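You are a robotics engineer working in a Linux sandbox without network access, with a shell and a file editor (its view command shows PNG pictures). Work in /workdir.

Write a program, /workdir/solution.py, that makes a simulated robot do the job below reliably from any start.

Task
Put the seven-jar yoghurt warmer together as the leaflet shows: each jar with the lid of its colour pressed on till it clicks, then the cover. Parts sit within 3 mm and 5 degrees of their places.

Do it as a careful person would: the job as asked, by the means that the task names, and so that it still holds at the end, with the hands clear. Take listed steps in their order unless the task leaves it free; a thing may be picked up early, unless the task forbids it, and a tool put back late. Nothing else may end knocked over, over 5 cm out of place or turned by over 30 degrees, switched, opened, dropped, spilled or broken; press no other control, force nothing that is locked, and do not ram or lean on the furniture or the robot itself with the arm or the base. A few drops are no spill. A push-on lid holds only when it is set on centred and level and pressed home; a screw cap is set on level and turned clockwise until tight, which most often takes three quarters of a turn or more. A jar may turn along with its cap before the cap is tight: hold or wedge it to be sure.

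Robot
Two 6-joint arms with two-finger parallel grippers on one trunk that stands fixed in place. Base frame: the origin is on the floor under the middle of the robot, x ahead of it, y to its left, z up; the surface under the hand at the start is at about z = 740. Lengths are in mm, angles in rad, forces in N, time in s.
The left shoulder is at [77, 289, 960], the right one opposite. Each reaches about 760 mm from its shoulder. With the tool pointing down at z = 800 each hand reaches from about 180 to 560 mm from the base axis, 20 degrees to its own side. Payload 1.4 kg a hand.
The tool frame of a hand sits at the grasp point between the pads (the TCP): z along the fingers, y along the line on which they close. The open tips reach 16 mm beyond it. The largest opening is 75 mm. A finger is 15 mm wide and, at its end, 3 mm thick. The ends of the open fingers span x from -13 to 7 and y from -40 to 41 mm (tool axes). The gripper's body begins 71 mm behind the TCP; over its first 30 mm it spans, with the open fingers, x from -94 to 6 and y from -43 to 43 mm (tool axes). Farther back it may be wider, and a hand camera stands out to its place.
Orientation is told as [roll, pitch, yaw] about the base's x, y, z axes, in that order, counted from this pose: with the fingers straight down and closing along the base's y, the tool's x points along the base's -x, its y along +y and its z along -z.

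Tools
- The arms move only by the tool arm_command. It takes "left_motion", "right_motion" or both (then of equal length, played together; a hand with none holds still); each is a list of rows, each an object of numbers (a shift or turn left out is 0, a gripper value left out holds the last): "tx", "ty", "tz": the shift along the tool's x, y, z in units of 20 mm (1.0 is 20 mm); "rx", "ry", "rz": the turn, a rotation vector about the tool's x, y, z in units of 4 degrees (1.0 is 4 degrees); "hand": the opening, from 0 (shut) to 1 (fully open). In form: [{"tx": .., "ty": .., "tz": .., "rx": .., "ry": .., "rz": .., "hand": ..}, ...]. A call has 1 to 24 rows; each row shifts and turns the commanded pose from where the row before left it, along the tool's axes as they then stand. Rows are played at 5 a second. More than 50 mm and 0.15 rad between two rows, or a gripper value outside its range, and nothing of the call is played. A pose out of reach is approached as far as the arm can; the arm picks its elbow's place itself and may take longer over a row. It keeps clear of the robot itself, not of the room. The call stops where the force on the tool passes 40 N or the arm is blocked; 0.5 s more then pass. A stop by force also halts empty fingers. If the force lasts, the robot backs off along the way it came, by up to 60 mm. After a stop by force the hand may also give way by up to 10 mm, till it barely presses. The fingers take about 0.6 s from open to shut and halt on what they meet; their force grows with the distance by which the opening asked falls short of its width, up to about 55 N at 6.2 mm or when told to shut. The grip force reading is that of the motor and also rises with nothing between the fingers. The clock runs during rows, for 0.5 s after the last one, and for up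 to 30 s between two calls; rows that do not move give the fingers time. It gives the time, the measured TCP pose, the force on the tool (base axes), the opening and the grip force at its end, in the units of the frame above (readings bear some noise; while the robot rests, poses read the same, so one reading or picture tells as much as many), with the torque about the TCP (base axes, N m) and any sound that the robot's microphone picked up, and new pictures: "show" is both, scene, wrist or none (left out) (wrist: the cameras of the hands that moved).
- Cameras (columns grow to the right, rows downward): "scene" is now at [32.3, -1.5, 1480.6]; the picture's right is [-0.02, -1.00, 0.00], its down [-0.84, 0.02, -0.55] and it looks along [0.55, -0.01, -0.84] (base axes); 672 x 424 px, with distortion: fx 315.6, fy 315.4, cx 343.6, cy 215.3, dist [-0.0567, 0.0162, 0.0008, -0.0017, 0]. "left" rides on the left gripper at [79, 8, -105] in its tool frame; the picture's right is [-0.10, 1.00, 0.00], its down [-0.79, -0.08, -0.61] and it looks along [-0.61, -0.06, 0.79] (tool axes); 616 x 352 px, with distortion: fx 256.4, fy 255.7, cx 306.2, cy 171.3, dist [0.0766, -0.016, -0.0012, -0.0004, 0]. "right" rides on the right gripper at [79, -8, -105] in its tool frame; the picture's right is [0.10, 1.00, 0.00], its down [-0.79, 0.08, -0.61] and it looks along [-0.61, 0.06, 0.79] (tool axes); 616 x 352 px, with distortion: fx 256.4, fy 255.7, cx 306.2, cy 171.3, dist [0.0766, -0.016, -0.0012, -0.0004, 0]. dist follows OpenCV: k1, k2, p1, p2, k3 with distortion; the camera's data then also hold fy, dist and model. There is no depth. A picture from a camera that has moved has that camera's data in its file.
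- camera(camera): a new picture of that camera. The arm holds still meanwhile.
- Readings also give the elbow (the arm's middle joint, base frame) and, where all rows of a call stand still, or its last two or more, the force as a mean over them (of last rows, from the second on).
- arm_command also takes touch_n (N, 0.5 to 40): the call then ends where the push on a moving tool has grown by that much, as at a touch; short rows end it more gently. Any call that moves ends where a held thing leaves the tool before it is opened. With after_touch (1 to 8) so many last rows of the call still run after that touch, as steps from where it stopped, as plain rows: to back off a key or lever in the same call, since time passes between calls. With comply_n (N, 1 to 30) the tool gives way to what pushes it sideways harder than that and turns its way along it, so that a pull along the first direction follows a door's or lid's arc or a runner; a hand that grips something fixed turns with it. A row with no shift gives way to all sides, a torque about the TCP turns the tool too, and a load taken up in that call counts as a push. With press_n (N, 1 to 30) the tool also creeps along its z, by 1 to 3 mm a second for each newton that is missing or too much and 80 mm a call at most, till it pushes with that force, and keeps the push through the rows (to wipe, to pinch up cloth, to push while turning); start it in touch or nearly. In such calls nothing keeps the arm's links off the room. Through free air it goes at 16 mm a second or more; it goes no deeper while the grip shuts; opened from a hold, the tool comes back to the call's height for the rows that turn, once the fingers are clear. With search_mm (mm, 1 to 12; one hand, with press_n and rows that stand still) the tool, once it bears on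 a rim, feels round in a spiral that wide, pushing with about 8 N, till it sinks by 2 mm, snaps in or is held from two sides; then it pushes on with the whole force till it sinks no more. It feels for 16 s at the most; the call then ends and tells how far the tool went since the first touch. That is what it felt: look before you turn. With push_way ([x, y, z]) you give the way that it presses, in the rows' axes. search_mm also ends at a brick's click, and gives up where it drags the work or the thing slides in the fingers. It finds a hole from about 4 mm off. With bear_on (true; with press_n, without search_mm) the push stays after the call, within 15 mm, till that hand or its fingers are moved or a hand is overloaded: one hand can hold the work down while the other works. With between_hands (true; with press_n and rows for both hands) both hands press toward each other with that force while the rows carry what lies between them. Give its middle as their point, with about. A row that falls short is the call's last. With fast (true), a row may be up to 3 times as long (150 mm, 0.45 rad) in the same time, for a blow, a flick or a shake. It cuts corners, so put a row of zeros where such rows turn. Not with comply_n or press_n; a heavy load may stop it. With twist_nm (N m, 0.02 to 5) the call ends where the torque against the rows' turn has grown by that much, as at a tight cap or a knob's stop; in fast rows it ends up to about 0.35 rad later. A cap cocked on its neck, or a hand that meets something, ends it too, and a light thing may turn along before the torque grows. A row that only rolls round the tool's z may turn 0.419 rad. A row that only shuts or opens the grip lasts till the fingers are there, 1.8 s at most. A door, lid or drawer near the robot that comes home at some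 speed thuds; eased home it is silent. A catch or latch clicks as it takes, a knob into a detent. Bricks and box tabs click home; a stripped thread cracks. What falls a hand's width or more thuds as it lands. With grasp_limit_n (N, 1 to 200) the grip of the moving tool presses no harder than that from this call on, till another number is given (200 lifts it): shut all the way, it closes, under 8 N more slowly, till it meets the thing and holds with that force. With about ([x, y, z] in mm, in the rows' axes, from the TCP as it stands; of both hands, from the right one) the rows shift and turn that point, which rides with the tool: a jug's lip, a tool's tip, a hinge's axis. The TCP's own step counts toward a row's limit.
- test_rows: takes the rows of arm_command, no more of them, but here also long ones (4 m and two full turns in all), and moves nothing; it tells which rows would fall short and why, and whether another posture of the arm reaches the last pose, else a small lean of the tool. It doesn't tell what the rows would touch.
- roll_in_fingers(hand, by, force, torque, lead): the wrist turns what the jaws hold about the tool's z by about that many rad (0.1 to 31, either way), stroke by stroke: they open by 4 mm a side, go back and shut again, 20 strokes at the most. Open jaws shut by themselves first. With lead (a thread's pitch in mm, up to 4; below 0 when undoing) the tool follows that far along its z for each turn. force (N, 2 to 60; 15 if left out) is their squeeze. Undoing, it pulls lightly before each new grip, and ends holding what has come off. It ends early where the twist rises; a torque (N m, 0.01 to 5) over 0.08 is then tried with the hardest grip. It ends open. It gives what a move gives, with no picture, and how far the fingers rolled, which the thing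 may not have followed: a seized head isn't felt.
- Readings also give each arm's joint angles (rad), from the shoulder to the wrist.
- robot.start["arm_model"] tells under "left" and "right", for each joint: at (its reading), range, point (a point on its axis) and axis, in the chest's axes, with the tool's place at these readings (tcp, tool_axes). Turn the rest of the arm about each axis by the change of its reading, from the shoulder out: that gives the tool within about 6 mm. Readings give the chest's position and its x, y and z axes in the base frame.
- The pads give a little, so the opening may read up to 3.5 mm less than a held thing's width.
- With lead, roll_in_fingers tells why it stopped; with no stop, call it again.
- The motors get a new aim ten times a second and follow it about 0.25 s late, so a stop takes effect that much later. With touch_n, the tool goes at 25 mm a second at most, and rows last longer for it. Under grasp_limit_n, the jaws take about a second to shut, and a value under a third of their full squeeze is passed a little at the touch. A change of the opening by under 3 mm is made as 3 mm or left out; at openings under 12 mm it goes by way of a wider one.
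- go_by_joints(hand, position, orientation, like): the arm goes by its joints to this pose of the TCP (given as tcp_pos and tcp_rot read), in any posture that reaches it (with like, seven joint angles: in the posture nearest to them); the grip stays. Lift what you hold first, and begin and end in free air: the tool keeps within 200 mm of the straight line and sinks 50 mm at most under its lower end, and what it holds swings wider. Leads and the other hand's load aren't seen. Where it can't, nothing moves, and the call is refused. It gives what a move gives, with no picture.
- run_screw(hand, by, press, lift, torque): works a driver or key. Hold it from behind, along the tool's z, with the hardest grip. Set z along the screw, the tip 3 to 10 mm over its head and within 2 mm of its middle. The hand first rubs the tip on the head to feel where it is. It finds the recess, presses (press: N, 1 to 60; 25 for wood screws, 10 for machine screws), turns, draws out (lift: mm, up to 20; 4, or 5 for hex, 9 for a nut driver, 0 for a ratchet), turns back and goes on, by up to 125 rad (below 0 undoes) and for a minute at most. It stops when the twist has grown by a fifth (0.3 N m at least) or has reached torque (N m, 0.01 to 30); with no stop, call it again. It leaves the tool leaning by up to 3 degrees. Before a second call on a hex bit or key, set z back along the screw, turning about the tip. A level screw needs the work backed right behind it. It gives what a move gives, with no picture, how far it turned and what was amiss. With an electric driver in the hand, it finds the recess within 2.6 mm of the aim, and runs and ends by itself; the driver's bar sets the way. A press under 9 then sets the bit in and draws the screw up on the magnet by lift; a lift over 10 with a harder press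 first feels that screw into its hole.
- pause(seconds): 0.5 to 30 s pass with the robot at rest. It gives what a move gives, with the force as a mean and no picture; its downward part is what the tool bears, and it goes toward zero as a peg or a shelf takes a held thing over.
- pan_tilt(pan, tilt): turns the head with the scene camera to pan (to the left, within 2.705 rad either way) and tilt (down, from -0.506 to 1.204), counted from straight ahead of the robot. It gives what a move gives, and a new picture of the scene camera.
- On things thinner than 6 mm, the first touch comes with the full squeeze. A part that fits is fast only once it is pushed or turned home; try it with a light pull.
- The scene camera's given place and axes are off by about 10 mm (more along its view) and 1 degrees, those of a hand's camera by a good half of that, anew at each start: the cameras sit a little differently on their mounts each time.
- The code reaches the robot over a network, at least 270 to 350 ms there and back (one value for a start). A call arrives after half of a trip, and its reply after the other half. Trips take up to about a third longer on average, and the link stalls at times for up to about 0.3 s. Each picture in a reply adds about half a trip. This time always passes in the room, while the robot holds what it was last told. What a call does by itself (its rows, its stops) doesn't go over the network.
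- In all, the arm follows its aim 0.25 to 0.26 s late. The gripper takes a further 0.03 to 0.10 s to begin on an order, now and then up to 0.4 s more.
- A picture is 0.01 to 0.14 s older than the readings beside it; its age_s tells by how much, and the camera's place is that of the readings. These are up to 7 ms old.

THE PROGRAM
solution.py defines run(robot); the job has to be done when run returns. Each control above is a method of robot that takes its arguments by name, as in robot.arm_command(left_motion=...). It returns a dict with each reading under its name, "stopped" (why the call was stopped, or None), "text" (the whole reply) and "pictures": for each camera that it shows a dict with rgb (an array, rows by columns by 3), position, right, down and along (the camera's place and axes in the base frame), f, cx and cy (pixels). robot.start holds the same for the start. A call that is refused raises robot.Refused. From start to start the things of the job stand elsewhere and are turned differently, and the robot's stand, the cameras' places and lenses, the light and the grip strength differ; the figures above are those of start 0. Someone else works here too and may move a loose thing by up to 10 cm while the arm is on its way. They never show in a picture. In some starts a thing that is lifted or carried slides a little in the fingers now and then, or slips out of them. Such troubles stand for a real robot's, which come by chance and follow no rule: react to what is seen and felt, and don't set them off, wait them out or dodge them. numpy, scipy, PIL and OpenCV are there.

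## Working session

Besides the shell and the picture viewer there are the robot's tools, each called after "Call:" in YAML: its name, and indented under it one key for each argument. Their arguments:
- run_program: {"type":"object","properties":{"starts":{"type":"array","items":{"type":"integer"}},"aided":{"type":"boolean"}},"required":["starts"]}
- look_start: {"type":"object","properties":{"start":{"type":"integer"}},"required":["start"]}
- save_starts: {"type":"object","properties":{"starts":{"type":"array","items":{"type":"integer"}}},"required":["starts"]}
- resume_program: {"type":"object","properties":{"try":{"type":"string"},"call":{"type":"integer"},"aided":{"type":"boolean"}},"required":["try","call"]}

Start 0 reads:
time: 0.0
left_tcp_pos: [316.1, 110.4, 972.0]
left_tcp_rot: [0.0, -0.005, -0.002]
left_ft_force: [0.5, 0.0, -0.1]
left_moment: [0.01, -0.01, 0.03]
left_finger_gap: 75.0
left_gripper_force: 0.0
left_joint angles: [0.565, 0.314, 0.0, 1.491, 1.332, 1.573, 0.562]
left_elbow: [146.0, 246.1, 1211.2]
right_tcp_pos: [239.9, -490.4, 972.0]
right_tcp_rot: [-0.007, -0.002, -0.004]
right_ft_force: [-0.4, -0.5, 0.3]
right_moment: [-0.01, -0.02, 0.0]
right_finger_gap: 75.0
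right_gripper_force: 0.0
right_joint angles: [-0.703, 0.079, 0.0, 1.775, 1.283, 1.576, -0.7]
right_elbow: [91.0, -325.9, 1223.2]
chest position: [0.1, 0.0, 960.0]
chest axes: [[1.0, -0.0002, 0.0], [0.0002, 1.0, 0.0], [0.0, 0.0, 1.0]]
head pan, tilt: [-0.019, 0.993]
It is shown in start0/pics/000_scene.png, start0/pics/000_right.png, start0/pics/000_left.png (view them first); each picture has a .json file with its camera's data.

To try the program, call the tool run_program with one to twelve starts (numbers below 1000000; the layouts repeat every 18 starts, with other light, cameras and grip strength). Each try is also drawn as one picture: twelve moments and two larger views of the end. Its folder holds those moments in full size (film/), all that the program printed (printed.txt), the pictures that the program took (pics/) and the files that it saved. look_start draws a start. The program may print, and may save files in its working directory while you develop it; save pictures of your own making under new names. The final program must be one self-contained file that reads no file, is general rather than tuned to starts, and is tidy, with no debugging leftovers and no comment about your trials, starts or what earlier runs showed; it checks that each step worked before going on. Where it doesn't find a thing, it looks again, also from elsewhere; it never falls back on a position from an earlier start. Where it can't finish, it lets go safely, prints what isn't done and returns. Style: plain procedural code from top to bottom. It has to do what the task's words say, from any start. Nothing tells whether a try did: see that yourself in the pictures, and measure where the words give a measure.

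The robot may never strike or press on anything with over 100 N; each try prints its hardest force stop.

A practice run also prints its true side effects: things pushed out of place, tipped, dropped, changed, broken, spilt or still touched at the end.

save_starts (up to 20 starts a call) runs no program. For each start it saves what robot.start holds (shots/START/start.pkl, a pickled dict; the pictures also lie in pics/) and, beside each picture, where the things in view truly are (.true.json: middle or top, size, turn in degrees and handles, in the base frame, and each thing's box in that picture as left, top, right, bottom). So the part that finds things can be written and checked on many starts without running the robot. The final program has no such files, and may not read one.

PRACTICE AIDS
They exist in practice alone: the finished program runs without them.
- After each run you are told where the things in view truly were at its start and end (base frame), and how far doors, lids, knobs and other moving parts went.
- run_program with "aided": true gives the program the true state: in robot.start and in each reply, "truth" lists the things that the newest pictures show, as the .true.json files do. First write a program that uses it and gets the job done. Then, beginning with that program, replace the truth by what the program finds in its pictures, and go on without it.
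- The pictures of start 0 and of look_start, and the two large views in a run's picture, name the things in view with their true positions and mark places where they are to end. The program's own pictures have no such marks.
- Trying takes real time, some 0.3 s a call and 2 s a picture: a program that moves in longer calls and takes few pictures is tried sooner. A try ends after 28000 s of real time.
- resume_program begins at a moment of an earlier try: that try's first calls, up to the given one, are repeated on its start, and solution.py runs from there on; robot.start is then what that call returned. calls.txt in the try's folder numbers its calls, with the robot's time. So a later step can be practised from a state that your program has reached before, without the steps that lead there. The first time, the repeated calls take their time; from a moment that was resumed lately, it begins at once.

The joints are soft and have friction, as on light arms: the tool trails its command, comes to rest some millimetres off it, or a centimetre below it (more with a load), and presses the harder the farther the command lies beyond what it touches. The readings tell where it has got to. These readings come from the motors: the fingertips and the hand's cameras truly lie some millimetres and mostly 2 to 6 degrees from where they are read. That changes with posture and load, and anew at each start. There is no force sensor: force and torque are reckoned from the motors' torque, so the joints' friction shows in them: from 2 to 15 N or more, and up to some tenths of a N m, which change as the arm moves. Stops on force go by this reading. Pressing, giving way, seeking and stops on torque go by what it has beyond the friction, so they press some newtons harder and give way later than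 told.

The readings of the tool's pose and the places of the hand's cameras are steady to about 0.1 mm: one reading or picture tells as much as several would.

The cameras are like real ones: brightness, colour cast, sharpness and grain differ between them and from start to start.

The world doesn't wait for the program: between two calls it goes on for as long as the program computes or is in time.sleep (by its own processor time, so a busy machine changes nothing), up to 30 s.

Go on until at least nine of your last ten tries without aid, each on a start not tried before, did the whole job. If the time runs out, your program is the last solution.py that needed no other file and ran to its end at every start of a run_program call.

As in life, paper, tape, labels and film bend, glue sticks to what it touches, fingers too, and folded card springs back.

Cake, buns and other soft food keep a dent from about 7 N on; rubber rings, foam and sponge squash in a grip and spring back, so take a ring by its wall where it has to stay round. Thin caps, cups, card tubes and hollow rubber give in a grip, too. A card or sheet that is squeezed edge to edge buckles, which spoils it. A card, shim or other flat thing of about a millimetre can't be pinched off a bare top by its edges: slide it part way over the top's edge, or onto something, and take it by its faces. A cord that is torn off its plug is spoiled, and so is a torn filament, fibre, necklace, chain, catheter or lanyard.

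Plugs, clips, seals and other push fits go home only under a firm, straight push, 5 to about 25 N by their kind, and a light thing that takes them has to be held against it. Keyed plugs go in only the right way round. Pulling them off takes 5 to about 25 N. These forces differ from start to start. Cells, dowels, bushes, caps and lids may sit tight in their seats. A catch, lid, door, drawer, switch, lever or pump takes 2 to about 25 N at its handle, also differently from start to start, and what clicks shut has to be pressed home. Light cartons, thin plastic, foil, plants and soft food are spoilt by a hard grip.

```bash
cd /workdir; ls -laR . | head -50; cat start0/pics/*.json; nproc; python3 -c "import cv2, scipy, numpy; print(cv2.__version__, scipy.__version__, numpy.__version__)"
```

```text
.:
total 16
drwxr-xr-x  4 agent agent 4096 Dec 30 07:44 .
drwxr-xr-x 22 root  root  4096 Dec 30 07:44 ..
drwxr-xr-x  2 agent agent 4096 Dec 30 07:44 pics
drwxr-xr-x  3 agent agent 4096 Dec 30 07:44 start0

./pics:
total 8
drwxr-xr-x 2 agent agent 4096 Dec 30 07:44 .
drwxr-xr-x 4 agent agent 4096 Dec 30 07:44 ..

./start0:
total 12
drwxr-xr-x 3 agent agent 4096 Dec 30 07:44 .
drwxr-xr-x 4 agent agent 4096 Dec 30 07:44 ..
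drwxr-xr-x 2 agent agent 4096 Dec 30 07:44 pics

./start0/pics:
total 1048
drwxr-xr-x 2 agent agent   4096 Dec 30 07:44 .
drwxr-xr-x 3 agent agent   4096 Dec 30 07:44 ..
-rw-r--r-- 1 agent agent    275 Jan  1  1970 000_left.json
-rw-r--r-- 1 agent agent 281044 Jan  1  1970 000_left.png
-rw-r--r-- 1 agent agent    276 Jan  1  1970 000_right.json
-rw-r--r-- 1 agent agent 296654 Jan  1  1970 000_right.png
-rw-r--r-- 1 agent agent    274 Jan  1  1970 000_scene.json
-rw-r--r-- 1 agent agent 470780 Jan  1  1970 000_scene.png
{"position": [236.6, 118.9, 1076.7], "right": [0.1009, 0.9949, 0.0004], "down": [0.7829, -0.0796, 0.617], "along": [0.6139, -0.0621, -0.7869], "f": 256.4, "cx": 306.2, "cy": 171.3, "fy": 255.7, "dist": [0.0766, -0.016, -0.0012, -0.0004, 0], "model": "radial", "age_s": 0.089}{"position": [160.1, -497.2, 1076.4], "right": [-0.0926, 0.9957, -0.0061], "down": [0.7856, 0.0768, 0.6139], "along": [0.6117, 0.052, -0.7894], "f": 256.4, "cx": 306.2, "cy": 171.3, "fy": 255.7, "dist": [0.0766, -0.016, -0.0012, -0.0004, 0], "model": "radial", "age_s": 0.088}{"position": [32.3, -1.5, 1480.6], "right": [-0.0196, -0.9998, 0.0], "down": [-0.8377, 0.0164, -0.5459], "along": [0.5458, -0.0107, -0.8378], "f": 315.6, "cx": 343.6, "cy": 215.3, "fy": 315.4, "dist": [-0.0567, 0.0162, 0.0008, -0.0017, 0], "model": "radial", "age_s": 0.095}2
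4.12.0 1.16.1 2.3.5
```

View /workdir/start0/pics/000_scene.png

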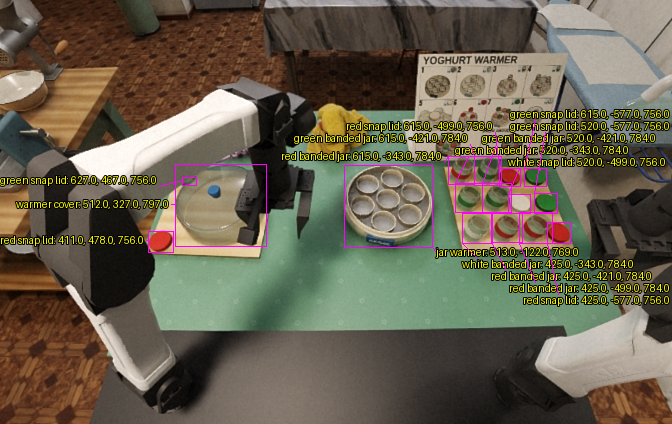

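View /workdir/start0/pics/000_right.png

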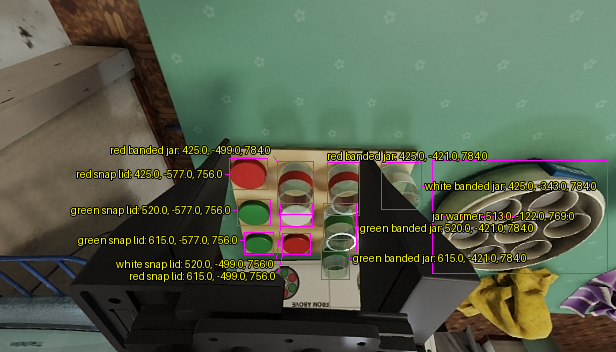

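View /workdir/start0/pics/000_left.png

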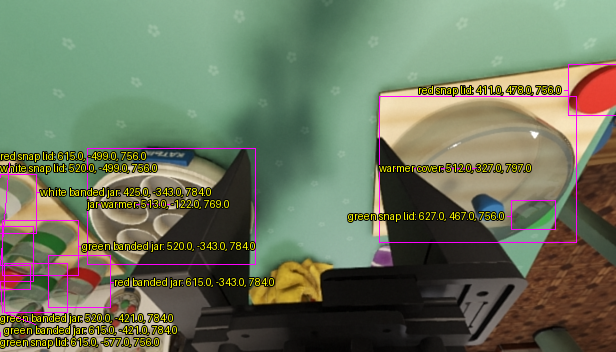

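Call:
save_starts:
  starts: [0,1,2,3,4,5,6,7,8,9,10,11,12,13,14,15,16,17]

```text
shots/0: start.pkl, pics/000_scene.true.json, pics/000_right.true.json, pics/000_left.true.json
shots/1: start.pkl, pics/000_scene.true.json, pics/000_right.true.json, pics/000_left.true.json
shots/2: start.pkl, pics/000_scene.true.json, pics/000_right.true.json, pics/000_left.true.json
shots/3: start.pkl, pics/000_scene.true.json, pics/000_right.true.json, pics/000_left.true.json
shots/4: start.pkl, pics/000_scene.true.json, pics/000_right.true.json, pics/000_left.true.json
shots/5: start.pkl, pics/000_scene.true.json, pics/000_right.true.json, pics/000_left.true.json
shots/6: start.pkl, pics/000_scene.true.json, pics/000_right.true.json, pics/000_left.true.json
shots/7: start.pkl, pics/000_scene.true.json, pics/000_right.true.json, pics/000_left.true.json
shots/8: start.pkl, pics/000_scene.true.json, pics/000_right.true.json, pics/000_left.true.json
shots/9: start.pkl, pics/000_scene.true.json, pics/000_right.true.json, pics/000_left.true.json
shots/10: start.pkl, pics/000_scene.true.json, pics/000_right.true.json, pics/000_left.true.json
shots/11: start.pkl, pics/000_scene.true.json, pics/000_right.true.json, pics/000_left.true.json
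shots/12: start.pkl, pics/000_scene.true.json, pics/000_right.true.json, pics/000_left.true.json
shots/13: start.pkl, pics/000_scene.true.json, pics/000_right.true.json, pics/000_left.true.json
shots/14: start.pkl, pics/000_scene.true.json, pics/000_right.true.json, pics/000_left.true.json
shots/15: start.pkl, pics/000_scene.true.json, pics/000_right.true.json, pics/000_left.true.json
shots/16: start.pkl, pics/000_scene.true.json, pics/000_right.true.json, pics/000_left.true.json
shots/17: start.pkl, pics/000_scene.true.json, pics/000_right.true.json, pics/000_left.true.json
```

Call:
look_start:
  start: 1

```text
time: 0.0
left_tcp_pos: [268.1, 52.7, 972.1]
left_tcp_rot: [-0.004, 0.0, -0.002]
left_ft_force: [-0.3, -0.7, 0.5]
left_moment: [0.01, -0.01, -0.01]
left_finger_gap: 74.9
left_gripper_force: 0.0
left_joint angles: [0.775, 0.311, 0.0, 1.497, 1.333, 1.569, 0.773]
left_elbow: [131.9, 230.1, 1211.0]
right_tcp_pos: [231.8, -490.9, 1029.3]
right_tcp_rot: [-0.011, 0.0, -0.002]
right_ft_force: [-0.1, 0.3, -0.4]
right_moment: [0.01, 0.03, 0.02]
right_finger_gap: 74.9
right_gripper_force: 0.1
right_joint angles: [-0.719, 0.072, 0.0, 1.555, 1.51, 1.578, -0.717]
right_elbow: [89.1, -325.9, 1223.0]
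chest position: [-0.1, 0.0, 960.2]
chest axes: [[1.0, -0.0002, 0.0], [0.0002, 1.0, 0.0], [0.0, 0.0, 1.0]]
head pan, tilt: [-0.091, 1.018]
pictures: runs/002_start1/pics/000_scene.png, runs/002_start1/pics/000_right.png, runs/002_start1/pics/000_left.png
```

```bash
cd /workdir; ls -R shots/0 runs; cat shots/0/pics/000_scene.true.json; python3 -c "
import pickle
d=pickle.load(open('shots/0/start.pkl','rb'))
for k,v in d.items():
    if k=='pictures':
        for c,p in v.items(): print(c,{a:(b if a!='rgb' else b.shape) for a,b in p.items()})
    else: print(k,repr(v))
"
```

```text
runs:
002_start1

runs/002_start1:
pics

runs/002_start1/pics:
000_left.json
000_left.png
000_right.json
000_right.png
000_scene.json
000_scene.png

shots/0:
pics
start.pkl

shots/0/pics:
000_left.json
000_left.png
000_left.true.json
000_right.json
000_right.png
000_right.true.json
000_scene.json
000_scene.png
000_scene.true.json
{"time_s": 0.0, "things": [{"name": "jar warmer", "centre": [513.0, -122.0, 769.0], "size": [236.0, 240.0, 58.0], "yaw": -104.0, "tilt": 0, "foot_top_z": [740.0, 798.0], "box": [344, 165, 432, 247]}, {"name": "white banded jar", "centre": [425.0, -343.0, 784.0], "size": [54.0, 54.0, 68.0], "yaw": -90.0, "tilt": 0, "foot_top_z": [750.0, 818.0], "box": [462, 213, 492, 243]}, {"name": "red banded jar", "centre": [425.0, -421.0, 784.0], "size": [54.0, 54.0, 68.0], "yaw": -90.0, "tilt": 0, "foot_top_z": [750.0, 818.0], "box": [491, 213, 522, 242]}, {"name": "green banded jar", "centre": [520.0, -343.0, 784.0], "size": [54.0, 54.0, 68.0], "yaw": -90.0, "tilt": 0, "foot_top_z": [750.0, 818.0], "box": [455, 183, 482, 212]}, {"name": "red banded jar", "centre": [425.0, -499.0, 784.0], "size": [54.0, 54.0, 68.0], "yaw": -90.0, "tilt": 0, "foot_top_z": [750.0, 818.0], "box": [519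, 212, 552, 243]}, {"name": "green banded jar", "centre": [520.0, -421.0, 784.0], "size": [54.0, 54.0, 68.0], "yaw": -90.0, "tilt": 0, "foot_top_z": [750.0, 818.0], "box": [482, 183, 511, 212]}, {"name": "red banded jar", "centre": [615.0, -343.0, 784.0], "size": [54.0, 54.0, 68.0], "yaw": -90.0, "tilt": 0, "foot_top_z": [750.0, 818.0], "box": [448, 156, 474, 184]}, {"name": "green banded jar", "centre": [615.0, -421.0, 784.0], "size": [54.0, 54.0, 68.0], "yaw": -90.0, "tilt": 0, "foot_top_z": [750.0, 818.0], "box": [474, 156, 501, 185]}, {"name": "warmer cover", "centre": [512.0, 327.0, 797.0], "size": [234.0, 234.0, 94.0], "yaw": -93.0, "tilt": 0, "foot_top_z": [750.0, 844.0], "box": [175, 164, 266, 246]}, {"name": "white snap lid", "centre": [520.0, -499.0, 756.0], "size": [58.0, 58.0, 13.0], "yaw": -90.0, "tilt": 0, "foot_top_z": [750.0, 763.0], "box": [508, 194, 530, 213]}, {"name": "red snap lid", "centre": [425.0, -577.0, 756.0], "size": [58.0, 58.0, 13.0], "yaw": -90.0, "tilt": 0, "foot_top_z": [750.0, 763.0], "box": [547, 222, 570, 243]}, {"name": "green snap lid", "centre": [520.0, -577.0, 756.0], "size": [58.0, 58.0, 13.0], "yaw": -90.0, "tilt": 0, "foot_top_z": [750.0, 763.0], "box": [534, 193, 557, 213]}, {"name": "red snap lid", "centre": [411.0, 478.0, 756.0], "size": [58.0, 58.0, 13.0], "yaw": -93.0, "tilt": 0, "foot_top_z": [750.0, 763.0], "box": [148, 231, 173, 252]}, {"name": "green snap lid", "centre": [615.0, -577.0, 756.0], "size": [58.0, 58.0, 13.0], "yaw": -90.0, "tilt": 0, "foot_top_z": [750.0, 763.0], "box": [524, 168, 546, 186]}, {"name": "red snap lid", "centre": [615.0, -499.0, 756.0], "size": [58.0, 58.0, 13.0], "yaw": -90.0, "tilt": 0, "foot_top_z": [750.0, 763.0], "box": [499, 168, 520, 186]}, {"name": "green snap lid", "centre": [627.0, 467.0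, 756.0], "size": [58.0, 58.0, 13.0], "yaw": -93.0, "tilt": 0, "foot_top_z": [750.0, 763.0], "box": [182, 177, 196, 185]}]}stopped None
text 'time: 0.0\nleft_tcp_pos: [316.1, 110.4, 972.0]\nleft_tcp_rot: [0.0, -0.005, -0.002]\nleft_ft_force: [0.5, 0.0, -0.1]\nleft_moment: [0.01, -0.01, 0.03]\nleft_finger_gap: 75.0\nleft_gripper_force: 0.0\nleft_joint angles: [0.565, 0.314, 0.0, 1.491, 1.332, 1.573, 0.562]\nleft_elbow: [146.0, 246.1, 1211.2]\nright_tcp_pos: [239.9, -490.4, 972.0]\nright_tcp_rot: [-0.007, -0.002, -0.004]\nright_ft_force: [-0.4, -0.5, 0.3]\nright_moment: [-0.01, -0.02, 0.0]\nright_finger_gap: 75.0\nright_gripper_force: 0.0\nright_joint angles: [-0.703, 0.079, 0.0, 1.775, 1.283, 1.576, -0.7]\nright_elbow: [91.0, -325.9, 1223.2]\nchest position: [0.1, 0.0, 960.0]\nchest axes: [[1.0, -0.0002, 0.0], [0.0002, 1.0, 0.0], [0.0, 0.0, 1.0]]\nhead pan, tilt: [-0.019, 0.993]'
time 0.0
left_tcp_pos [316.1, 110.4, 972.0]
left_tcp_rot [0.0, -0.005, -0.002]
left_ft_force [0.5, 0.0, -0.1]
left_moment [0.01, -0.01, 0.03]
left_finger_gap 75.0
left_gripper_force 0.0
left_joint angles [0.565, 0.314, 0.0, 1.491, 1.332, 1.573, 0.562]
left_elbow [146.0, 246.1, 1211.2]
right_tcp_pos [239.9, -490.4, 972.0]
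right_tcp_rot [-0.007, -0.002, -0.004]
right_ft_force [-0.4, -0.5, 0.3]
right_moment [-0.01, -0.02, 0.0]
right_finger_gap 75.0
right_gripper_force 0.0
right_joint angles [-0.703, 0.079, 0.0, 1.775, 1.283, 1.576, -0.7]
right_elbow [91.0, -325.9, 1223.2]
chest position [0.1, 0.0, 960.0]
chest axes [[1.0, -0.0002, 0.0], [0.0002, 1.0, 0.0], [0.0, 0.0, 1.0]]
head pan, tilt [-0.019, 0.993]
scene {'position': array([  32.3,   -1.5, 1480.6]), 'right': array([-0.0196, -0.9998,  0.    ]), 'down': array([-0.8377,  0.0164, -0.5459]), 'along': array([ 0.5458, -0.0107, -0.8378]), 'f': 315.6, 'cx': 343.6, 'cy': 215.3, 'fy': 315.4, 'dist': array([-0.0567,  0.0162,  0.0008, -0.0017,  0.    ]), 'model': 'radial', 'age_s': 0.095, 'rgb': (424, 672, 3)}
right {'position': array([ 160.1, -497.2, 1076.4]), 'right': array([-0.0926,  0.9957, -0.0061]), 'down': array([0.7856, 0.0768, 0.6139]), 'along': array([ 0.6117,  0.052 , -0.7894]), 'f': 256.4, 'cx': 306.2, 'cy': 171.3, 'fy': 255.7, 'dist': array([ 0.0766, -0.016 , -0.0012, -0.0004,  0.    ]), 'model': 'radial', 'age_s': 0.088, 'rgb': (352, 616, 3)}
left {'position': array([ 236.6,  118.9, 1076.7]), 'right': array([1.009e-01, 9.949e-01, 4.000e-04]), 'down': array([ 0.7829, -0.0796,  0.617 ]), 'along': array([ 0.6139, -0.0621, -0.7869]), 'f': 256.4, 'cx': 306.2, 'cy': 171.3, 'fy': 255.7, 'dist': array([ 0.0766, -0.016 , -0.0012, -0.0004,  0.    ]), 'model': 'radial', 'age_s': 0.089, 'rgb': (352, 616, 3)}
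arm_model {'left': {'at': [0.56461, 0.31433, 0.0, 1.49121, 1.33169, 1.57272, 0.56269], 'range': [[-2.58309, 3.01942], [-1.53589, 2.05949], [0.0, 0.0], [0.03491, 3.05433], [-1.53589, 1.53589], [0.03491, 3.10669], [-2.05949, 2.05949]], 'point': [[60.0, 300.0, -40.9], [76.9, 289.3, 0.0], [76.9, 289.3, 0.0], [145.8, 245.6, 251.1], [358.9, 110.6, 252.5], [392.6, 89.3, 178.6], [359.4, 110.4, 143.2]], 'axis': [[0.0, 0.0, -1.0], [0.5351, 0.8448, 0.0], [0.0, 0.0, 0.0], [0.5351, 0.8448, 0.0], [0.5351, 0.8448, 0.0], [0.8448, -0.5351, 0.0045], [-0.0048, 0.0008, 1.0]], 'slides': [False, False, False, False, False, False, False], 'tcp': [316.0, 110.4, 12.0], 'tool_axes': [[-1.0, 0.002, -0.0048], [0.002, 1.0, -0.0008], [0.0048, -0.0008, -1.0]]}, 'right': {'at': [-0.7025, 0.07906, 0.0, 1.77517, 1.28194, 1.57516, -0.69918], 'range': [[-2.58309, 3.01942], [-1.53589, 2.05949], [0.0, 0.0], [0.03491, 3.05433], [-1.53589, 1.53589], [0.03491, 3.10669], [-2.05949, 2.05949]], 'point': [[60.0, -300.0, -40.9], [75.3, -312.9, 0.0], [75.3, -312.9, 0.0], [91.2, -326.4, 263.2], [283.5, -489.2, 252.3], [314.0, -515.0, 178.5], [283.9, -489.7, 143.0]], 'axis': [[0.0, 0.0, 1.0], [0.6462, 0.7632, 0.0], [0.0, 0.0, 0.0], [0.6462, 0.7632, 0.0], [0.6462, 0.7632, 0.0], [-0.7632, 0.6461, -0.0054], [0.0013, -0.0068, -1.0]], 'slides': [False, False, False, False, False, False, False], 'tcp': [240.0, -490.5, 11.9], 'tool_axes': [[-1.0, 0.0034, -0.0013], [0.0034, 1.0, -0.0068], [0.0013, -0.0068, -1.0]]}}
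```

View /workdir/runs/002_start1/pics/000_scene.png

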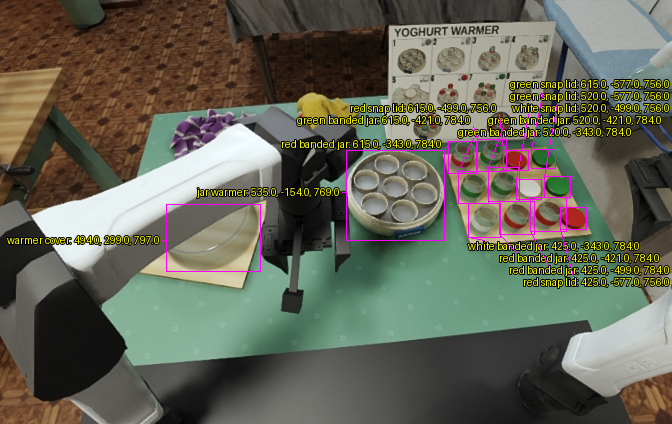

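```bash
cd /workdir; mkdir -p tmp; python3 -c "
import pickle, json, numpy as np, cv2
ims=[]
for s in range(18):
    d=pickle.load(open(f'shots/{s}/start.pkl','rb'))
    im=d['pictures']['scene']['rgb'].copy()
    cv2.putText(im,str(s),(10,30),0,1,(255,255,0),2)
    ims.append(im)
    th={}
    for c in ['scene','left','right']:
        for t in json.load(open(f'shots/{s}/pics/000_{c}.true.json'))['things']:
            th[(t['name'],tuple(t['centre']))]=t
    print(s, d['left_tcp_pos'], d['right_tcp_pos'], d['head pan, tilt'])
    print('   ', '; '.join(f\"{k[0].replace(' banded','').replace(' snap','')} {int(k[1][0])},{int(k[1][1])},{int(k[1][2])} y{int(t['yaw'])}\" for k,t in sorted(th.items())))
for j in range(2):
    g=np.vstack([np.hstack(ims[j*9+i*3:j*9+i*3+3]) for i in range(3)])
    cv2.imwrite(f'tmp/all{j}.png',g[...,::-1])
"
```

```text
0 [316.1, 110.4, 972.0] [239.9, -490.4, 972.0] [-0.019, 0.993]
    green jar 520,-421,784 y-90; green jar 520,-343,784 y-90; green jar 615,-421,784 y-90; green lid 520,-577,756 y-90; green lid 615,-577,756 y-90; green lid 627,467,756 y-93; jar warmer 513,-122,769 y-104; red jar 425,-499,784 y-90; red jar 425,-421,784 y-90; red jar 615,-343,784 y-90; red lid 411,478,756 y-93; red lid 425,-577,756 y-90; red lid 615,-499,756 y-90; warmer cover 512,327,797 y-93; white jar 425,-343,784 y-90; white lid 520,-499,756 y-90
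1 [268.1, 52.7, 972.1] [231.8, -490.9, 1029.3] [-0.091, 1.018]
    green jar 520,-421,784 y-90; green jar 520,-343,784 y-90; green jar 615,-421,784 y-90; green lid 520,-577,756 y-90; green lid 615,-577,756 y-90; green lid 635,414,756 y-104; jar warmer 535,-154,769 y-82; red jar 425,-499,784 y-90; red jar 425,-421,784 y-90; red jar 615,-343,784 y-90; red lid 425,-577,756 y-90; red lid 425,467,756 y-104; red lid 615,-499,756 y-90; warmer cover 494,299,797 y-104; white jar 425,-343,784 y-90; white lid 520,-499,756 y-90
2 [265.0, 65.7, 972.2] [236.3, -490.1, 972.2] [-0.122, 1.065]
    green jar 520,-421,784 y-90; green jar 520,-343,784 y-90; green jar 615,-421,784 y-90; green lid 520,-577,756 y-90; green lid 590,471,756 y-89; green lid 615,-577,756 y-90; jar warmer 517,-132,769 y-107; red jar 425,-499,784 y-90; red jar 425,-421,784 y-90; red jar 615,-343,784 y-90; red lid 374,467,756 y-89; red lid 425,-577,756 y-90; red lid 615,-499,756 y-90; warmer cover 484,323,797 y-89; white jar 425,-343,784 y-90; white lid 520,-499,756 y-90
3 [255.8, 95.1, 1025.5] [237.7, -486.7, 970.4] [0.002, 0.974]
    green jar 520,-421,784 y-90; green jar 520,-343,784 y-90; green jar 615,-421,784 y-90; green lid 520,-577,756 y-90; green lid 599,477,756 y-85; green lid 615,-577,756 y-90; jar warmer 540,-124,769 y-110; red jar 425,-499,784 y-90; red jar 425,-421,784 y-90; red jar 615,-343,784 y-90; red lid 384,460,756 y-85; red lid 425,-577,756 y-90; red lid 615,-499,756 y-90; warmer cover 503,323,797 y-85; white jar 425,-343,784 y-90; white lid 520,-499,756 y-90
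4 [270.0, 47.0, 972.1] [235.1, -488.1, 1000.3] [-0.124, 1.03]
    green jar 520,-421,784 y-90; green jar 520,-343,784 y-90; green jar 615,-421,784 y-90; green lid 520,-577,756 y-90; green lid 615,-577,756 y-90; green lid 635,432,756 y-96; jar warmer 527,-122,769 y-64; red jar 425,-499,784 y-90; red jar 425,-421,784 y-90; red jar 615,-343,784 y-90; red lid 420,455,756 y-96; red lid 425,-577,756 y-90; red lid 615,-499,756 y-90; warmer cover 512,299,797 y-96; white jar 425,-343,784 y-90; white lid 520,-499,756 y-90
5 [319.3, 98.3, 972.0] [238.4, -492.5, 998.0] [0.019, 0.965]
    green jar 520,-421,784 y-90; green jar 520,-343,784 y-90; green jar 615,-421,784 y-90; green lid 520,-577,756 y-90; green lid 615,-577,756 y-90; green lid 618,478,756 y-90; jar warmer 529,-144,769 y-83; red jar 425,-499,784 y-90; red jar 425,-421,784 y-90; red jar 615,-343,784 y-90; red lid 402,477,756 y-90; red lid 425,-577,756 y-90; red lid 615,-499,756 y-90; warmer cover 511,331,797 y-90; white jar 425,-343,784 y-90; white lid 520,-499,756 y-90
6 [314.6, 111.7, 972.1] [234.3, -488.6, 1012.9] [0.005, 0.941]
    green jar 520,-421,784 y-90; green jar 520,-343,784 y-90; green jar 615,-421,784 y-90; green lid 520,-577,756 y-90; green lid 610,468,756 y-87; green lid 615,-577,756 y-90; jar warmer 483,-135,769 y-79; red jar 425,-499,784 y-90; red jar 425,-421,784 y-90; red jar 615,-343,784 y-90; red lid 395,456,756 y-87; red lid 425,-577,756 y-90; red lid 615,-499,756 y-90; warmer cover 510,316,797 y-87; white jar 425,-343,784 y-90; white lid 520,-499,756 y-90
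7 [267.3, 59.7, 972.0] [236.9, -492.7, 972.0] [-0.019, 1.023]
    green jar 520,-421,784 y-90; green jar 520,-343,784 y-90; green jar 615,-421,784 y-90; green lid 520,-577,756 y-90; green lid 594,476,756 y-90; green lid 615,-577,756 y-90; jar warmer 486,-149,769 y-79; red jar 425,-499,784 y-90; red jar 425,-421,784 y-90; red jar 615,-343,784 y-90; red lid 378,478,756 y-90; red lid 425,-577,756 y-90; red lid 615,-499,756 y-90; warmer cover 485,331,797 y-90; white jar 425,-343,784 y-90; white lid 520,-499,756 y-90
8 [269.8, 43.7, 1000.9] [234.3, -491.1, 1019.2] [-0.045, 0.979]
    green jar 520,-421,784 y-90; green jar 520,-343,784 y-90; green jar 615,-421,784 y-90; green lid 520,-577,756 y-90; green lid 592,456,756 y-81; green lid 615,-577,756 y-90; jar warmer 534,-134,769 y-75; red jar 425,-499,784 y-90; red jar 425,-421,784 y-90; red jar 615,-343,784 y-90; red lid 379,421,756 y-81; red lid 425,-577,756 y-90; red lid 615,-499,756 y-90; warmer cover 509,294,797 y-81; white jar 425,-343,784 y-90; white lid 520,-499,756 y-90
9 [320.9, 92.1, 972.3] [232.8, -495.1, 972.6] [0.065, 0.958]
    green jar 520,-421,784 y-90; green jar 520,-343,784 y-90; green jar 615,-421,784 y-90; green lid 520,-577,756 y-90; green lid 615,-577,756 y-90; green lid 615,429,756 y-88; jar warmer 496,-134,769 y-102; red jar 425,-499,784 y-90; red jar 425,-421,784 y-90; red jar 615,-343,784 y-90; red lid 399,423,756 y-88; red lid 425,-577,756 y-90; red lid 615,-499,756 y-90; warmer cover 512,280,797 y-88; white jar 425,-343,784 y-90; white lid 520,-499,756 y-90
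10 [316.0, 110.0, 971.8] [234.1, -495.7, 1008.1] [0.049, 0.916]
    green jar 520,-421,784 y-90; green jar 520,-343,784 y-90; green jar 615,-421,784 y-90; green lid 520,-577,756 y-90; green lid 598,436,756 y-80; green lid 615,-577,756 y-90; jar warmer 530,-122,769 y-90; red jar 425,-499,784 y-90; red jar 425,-421,784 y-90; red jar 615,-343,784 y-90; red lid 385,398,756 y-80; red lid 425,-577,756 y-90; red lid 615,-499,756 y-90; warmer cover 517,273,797 y-80; white jar 425,-343,784 y-90; white lid 520,-499,756 y-90
11 [316.2, 109.4, 971.8] [234.8, -491.5, 971.9] [-0.077, 1.009]
    green jar 520,-421,784 y-90; green jar 520,-343,784 y-90; green jar 615,-421,784 y-90; green lid 520,-577,756 y-90; green lid 598,469,756 y-85; green lid 615,-577,756 y-90; jar warmer 511,-139,769 y-107; red jar 425,-499,784 y-90; red jar 425,-421,784 y-90; red jar 615,-343,784 y-90; red lid 382,449,756 y-85; red lid 425,-577,756 y-90; red lid 615,-499,756 y-90; warmer cover 503,314,797 y-85; white jar 425,-343,784 y-90; white lid 520,-499,756 y-90
12 [265.4, 62.7, 972.3] [236.6, -491.7, 971.4] [-0.106, 1.016]
    green jar 520,-421,784 y-90; green jar 520,-343,784 y-90; green jar 615,-421,784 y-90; green lid 520,-577,756 y-90; green lid 590,464,756 y-89; green lid 615,-577,756 y-90; jar warmer 482,-129,769 y-107; red jar 425,-499,784 y-90; red jar 425,-421,784 y-90; red jar 615,-343,784 y-90; red lid 374,462,756 y-89; red lid 425,-577,756 y-90; red lid 615,-499,756 y-90; warmer cover 484,317,797 y-89; white jar 425,-343,784 y-90; white lid 520,-499,756 y-90
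13 [313.6, 115.1, 972.1] [248.7, -474.3, 971.6] [-0.14, 1.136]
    green jar 520,-371,784 y-90; green jar 520,-293,784 y-90; green jar 615,-371,784 y-90; green lid 520,-527,756 y-90; green lid 615,-527,756 y-90; green lid 627,462,756 y-95; jar warmer 501,-78,769 y-108; red jar 425,-449,784 y-90; red jar 425,-371,784 y-90; red jar 615,-293,784 y-90; red lid 412,480,756 y-95; red lid 425,-527,756 y-90; red lid 615,-449,756 y-90; warmer cover 507,325,797 y-95; white jar 425,-293,784 y-90; white lid 520,-449,756 y-90
14 [265.8, 62.7, 972.3] [233.6, -490.5, 1012.3] [-0.096, 0.908]
    green jar 520,-421,784 y-90; green jar 520,-343,784 y-90; green jar 615,-421,784 y-90; green lid 520,-577,756 y-90; green lid 614,438,756 y-97; green lid 615,-577,756 y-90; jar warmer 526,-146,769 y-77; red jar 425,-499,784 y-90; red jar 425,-421,784 y-90; red jar 615,-343,784 y-90; red lid 400,466,756 y-97; red lid 425,-577,756 y-90; red lid 615,-499,756 y-90; warmer cover 488,307,797 y-97; white jar 425,-343,784 y-90; white lid 520,-499,756 y-90
15 [304.4, 138.9, 1012.9] [250.2, -478.6, 972.6] [0.009, 0.948]
    green jar 520,-371,784 y-90; green jar 520,-293,784 y-90; green jar 615,-371,784 y-90; green lid 520,-527,756 y-90; green lid 615,-527,756 y-90; green lid 618,465,756 y-88; jar warmer 499,-74,769 y-94; red jar 425,-449,784 y-90; red jar 425,-371,784 y-90; red jar 615,-293,784 y-90; red lid 402,458,756 y-88; red lid 425,-527,756 y-90; red lid 615,-449,756 y-90; warmer cover 515,315,797 y-88; white jar 425,-293,784 y-90; white lid 520,-449,756 y-90
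16 [321.2, 95.7, 972.2] [235.2, -489.1, 1030.0] [-0.138, 1.121]
    green jar 520,-421,784 y-90; green jar 520,-343,784 y-90; green jar 615,-421,784 y-90; green lid 520,-577,756 y-90; green lid 614,462,756 y-86; green lid 615,-577,756 y-90; jar warmer 512,-129,769 y-72; red jar 425,-499,784 y-90; red jar 425,-421,784 y-90; red jar 615,-343,784 y-90; red lid 398,449,756 y-86; red lid 425,-577,756 y-90; red lid 615,-499,756 y-90; warmer cover 515,310,797 y-86; white jar 425,-343,784 y-90; white lid 520,-499,756 y-90
17 [258.0, 90.9, 1006.1] [233.9, -489.8, 1029.7] [-0.073, 0.984]
    green jar 520,-421,784 y-90; green jar 520,-343,784 y-90; green jar 615,-421,784 y-90; green lid 520,-577,756 y-90; green lid 615,-577,756 y-90; green lid 623,435,756 y-89; jar warmer 493,-121,769 y-92; red jar 425,-499,784 y-90; red jar 425,-421,784 y-90; red jar 615,-343,784 y-90; red lid 407,432,756 y-89; red lid 425,-577,756 y-90; red lid 615,-499,756 y-90; warmer cover 517,288,797 y-89; white jar 425,-343,784 y-90; white lid 520,-499,756 y-90
```

View /workdir/tmp/all0.png

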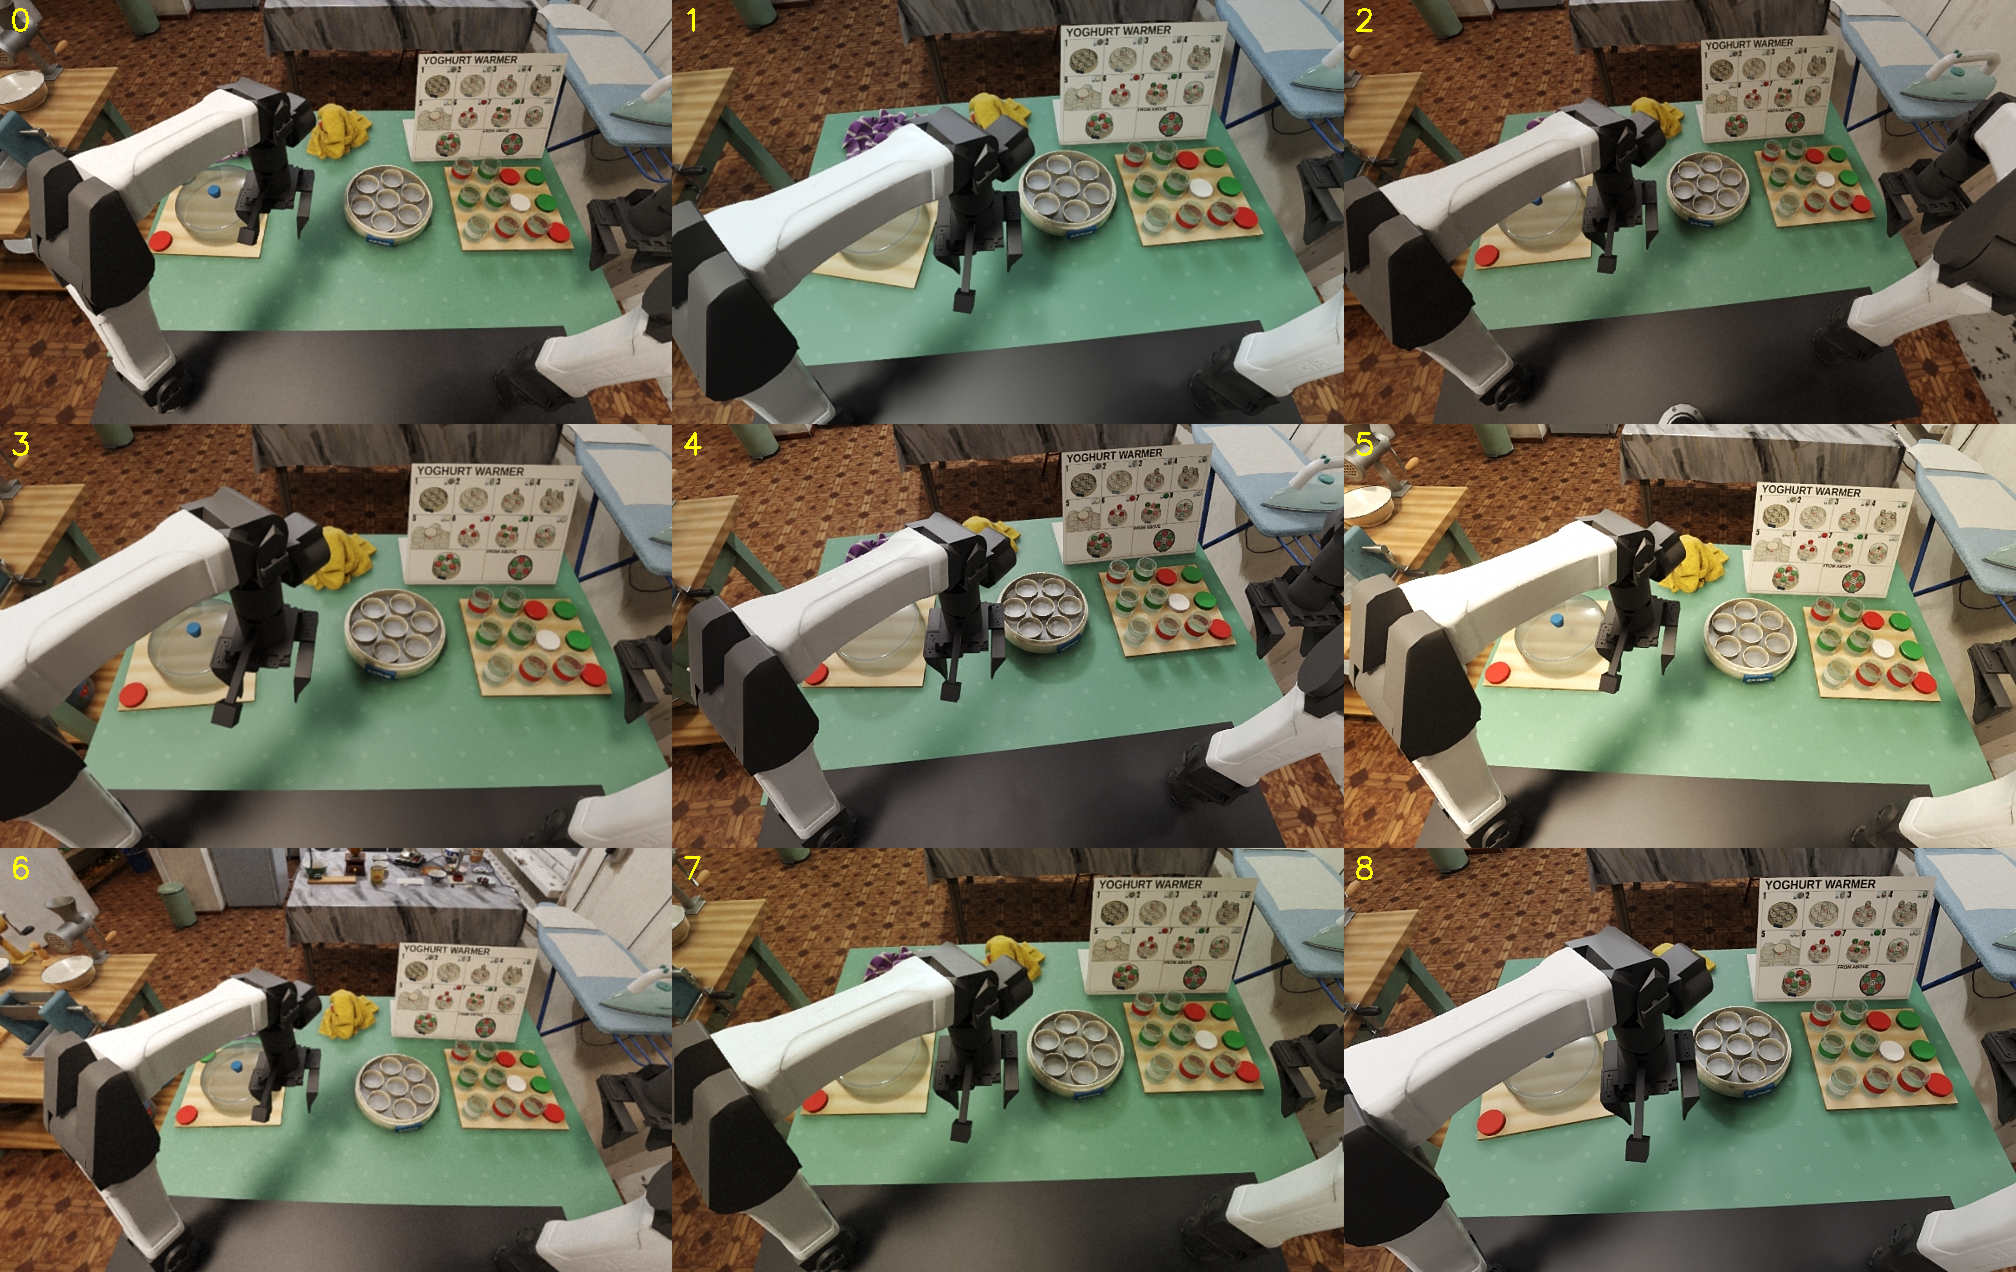

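```bash
cd /workdir; python3 -c "
import pickle, json, numpy as np, cv2
d=pickle.load(open('shots/8/start.pkl','rb'))
im=d['pictures']['scene']['rgb']
c=im[20:160,400:600]
a=cv2.resize(c,None,fx=7,fy=7,interpolation=cv2.INTER_CUBIC)
cv2.imwrite('tmp/a.png',a[...,::-1])
d=pickle.load(open('shots/3/start.pkl','rb'))
im=d['pictures']['scene']['rgb']
c=im[150:290,330:620]
a=cv2.resize(c,None,fx=5,fy=5,interpolation=cv2.INTER_CUBIC)
cv2.imwrite('tmp/b.png',a[...,::-1])
"
```

```text
(no output)
```

View /workdir/tmp/a.png

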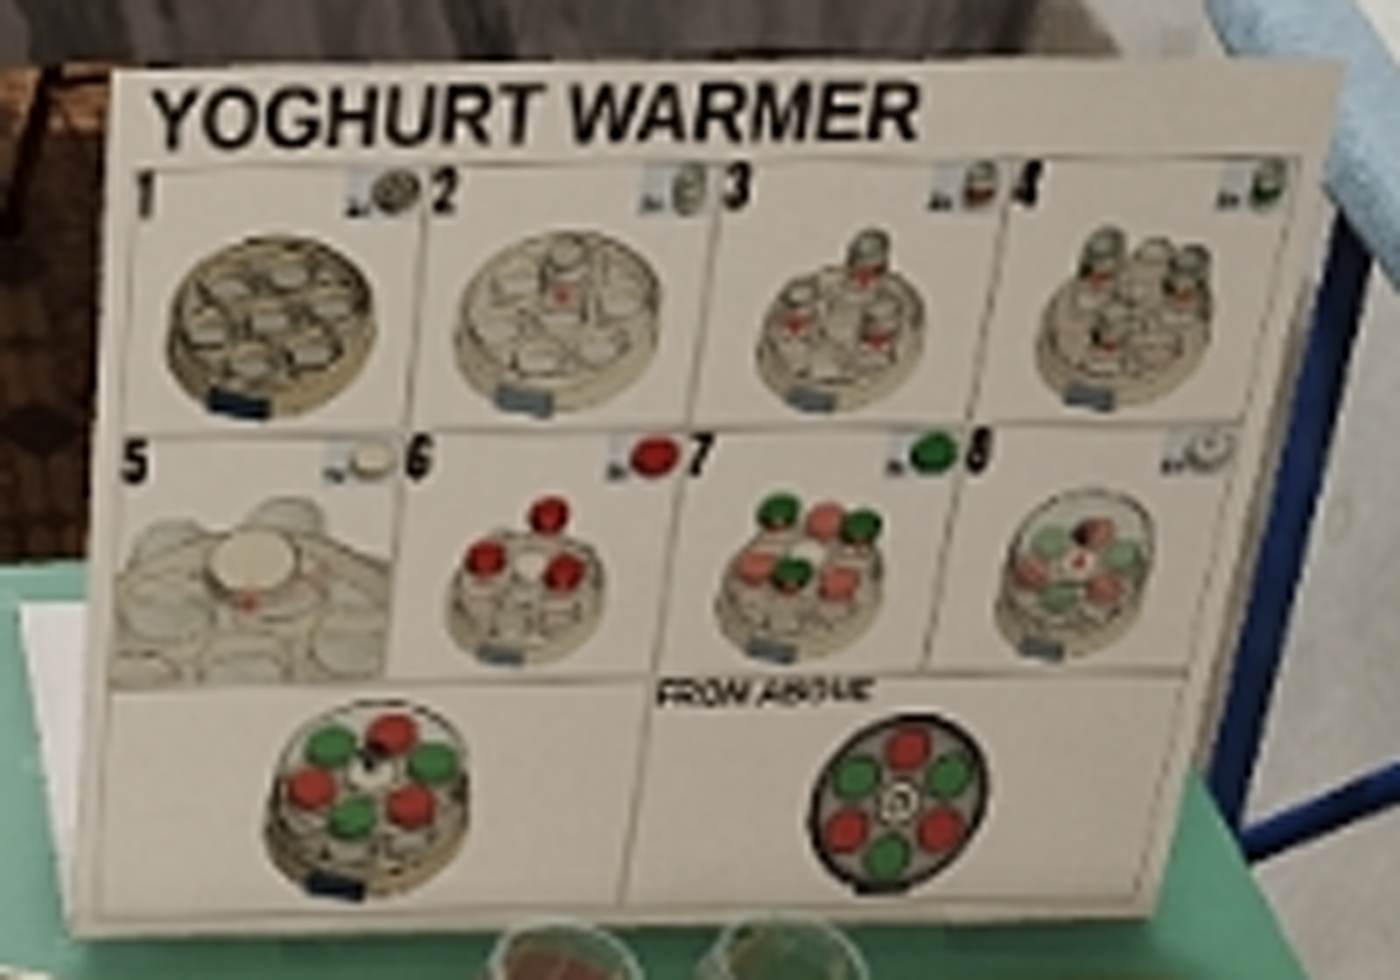

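View /workdir/tmp/b.png

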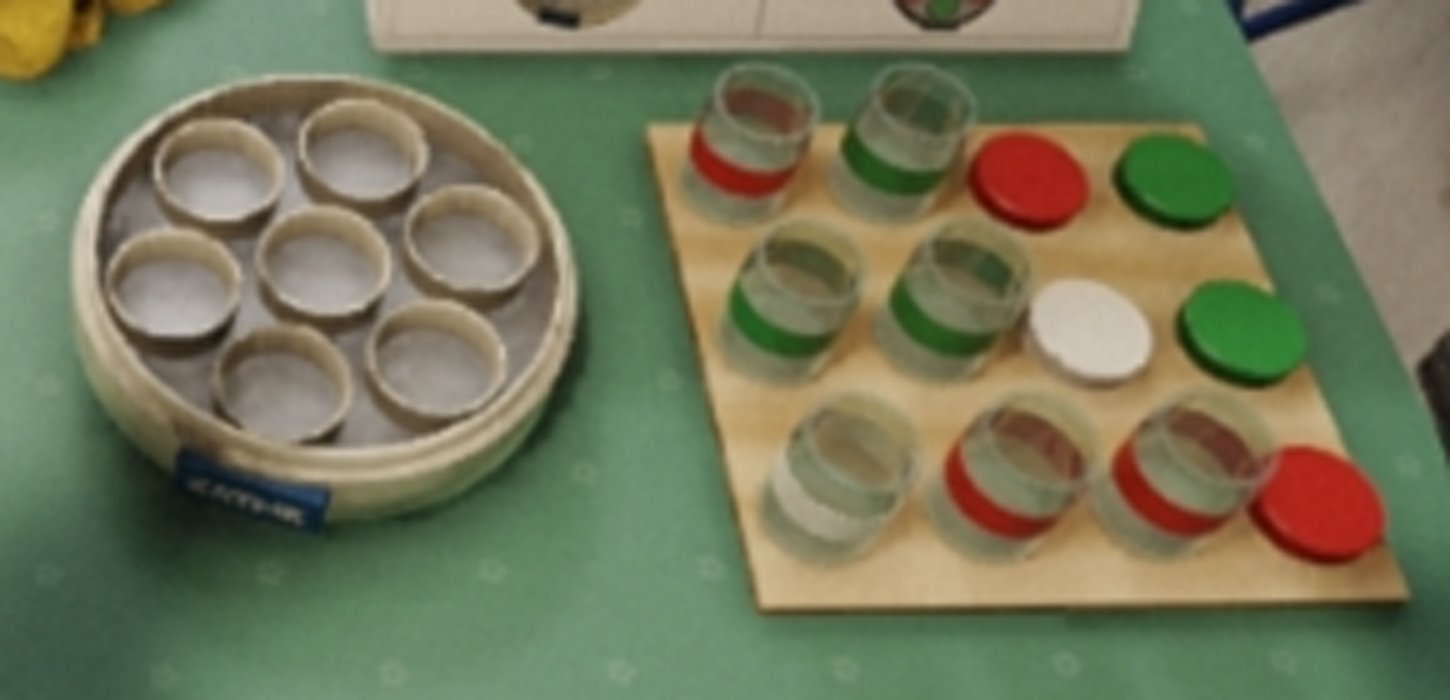

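```bash
cd /workdir; cat > tmp/leaf.py <<'E'
import pickle, numpy as np, cv2
ims=[]
for s in range(18):
    p=pickle.load(open(f'shots/{s}/start.pkl','rb'))['pictures']['scene']
    # virtual camera aimed at leaflet
    c=np.array([760,-400,850.])-p['position']; c/=np.linalg.norm(c)
    r=np.cross(c,[0,0,1]); r/=np.linalg.norm(r); d=np.cross(c,r)
    u,v=np.meshgrid(np.arange(330)-165,np.arange(280)-140)
    ray=c+u[...,None]/620*r+v[...,None]/620*d
    X=ray@np.array([p['right'],p['down'],p['along']]).T
    K=np.array([[p['f'],0,p['cx']],[0,p['fy'],p['cy']],[0,0,1]])
    uv=cv2.projectPoints(X.reshape(-1,3),np.zeros(3),np.zeros(3),K,p['dist'])[0].reshape(280,330,2).astype('f4')
    ims.append(cv2.remap(p['rgb'],uv[...,0],uv[...,1],cv2.INTER_CUBIC))
    print(s,p['f'],p['position'],p['rgb'].shape, pickle.load(open(f'shots/{s}/start.pkl','rb'))['pictures']['right']['f'])
cv2.imwrite('tmp/a.png',np.vstack([np.hstack(ims[i*6:i*6+6]) for i in range(3)])[...,::-1])
E
python3 tmp/leaf.py
```

```text
0 315.6 [  32.3   -1.5 1480.6] (424, 672, 3) 256.4
1 357.0 [  30.1   -7.  1478.6] (424, 672, 3) 256.4
2 299.6 [  26.3   -8.8 1475.2] (424, 672, 3) 256.4
3 369.0 [3.3800e+01 2.0000e-01 1.4822e+03] (424, 672, 3) 256.4
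4 336.0 [  29.    -9.3 1477.7] (424, 672, 3) 256.4
5 334.1 [  34.3    1.5 1482.8] (424, 672, 3) 256.4
6 287.2 [3.6200e+01 4.0000e-01 1.4848e+03] (424, 672, 3) 256.4
7 338.6 [  30.    -1.5 1478.3] (424, 672, 3) 256.4
8 368.1 [  33.3   -3.6 1481.7] (424, 672, 3) 256.4
9 275.7 [  34.7    5.2 1483.4] (424, 672, 3) 256.4
10 306.3 [  37.7    4.1 1486.8] (424, 672, 3) 256.4
11 362.0 [  30.9   -5.9 1479.3] (424, 672, 3) 256.4
12 304.6 [  30.1   -8.1 1478.8] (424, 672, 3) 256.4
13 278.9 [  20.3   -9.3 1470.2] (424, 672, 3) 256.4
14 278.7 [  38.1   -8.1 1487.6] (424, 672, 3) 256.4
15 273.5 [3.5600e+01 7.0000e-01 1.4842e+03] (424, 672, 3) 256.4
16 295.1 [  21.5   -9.4 1471.2] (424, 672, 3) 256.4
17 360.7 [  32.7   -5.7 1481.3] (424, 672, 3) 256.4
```

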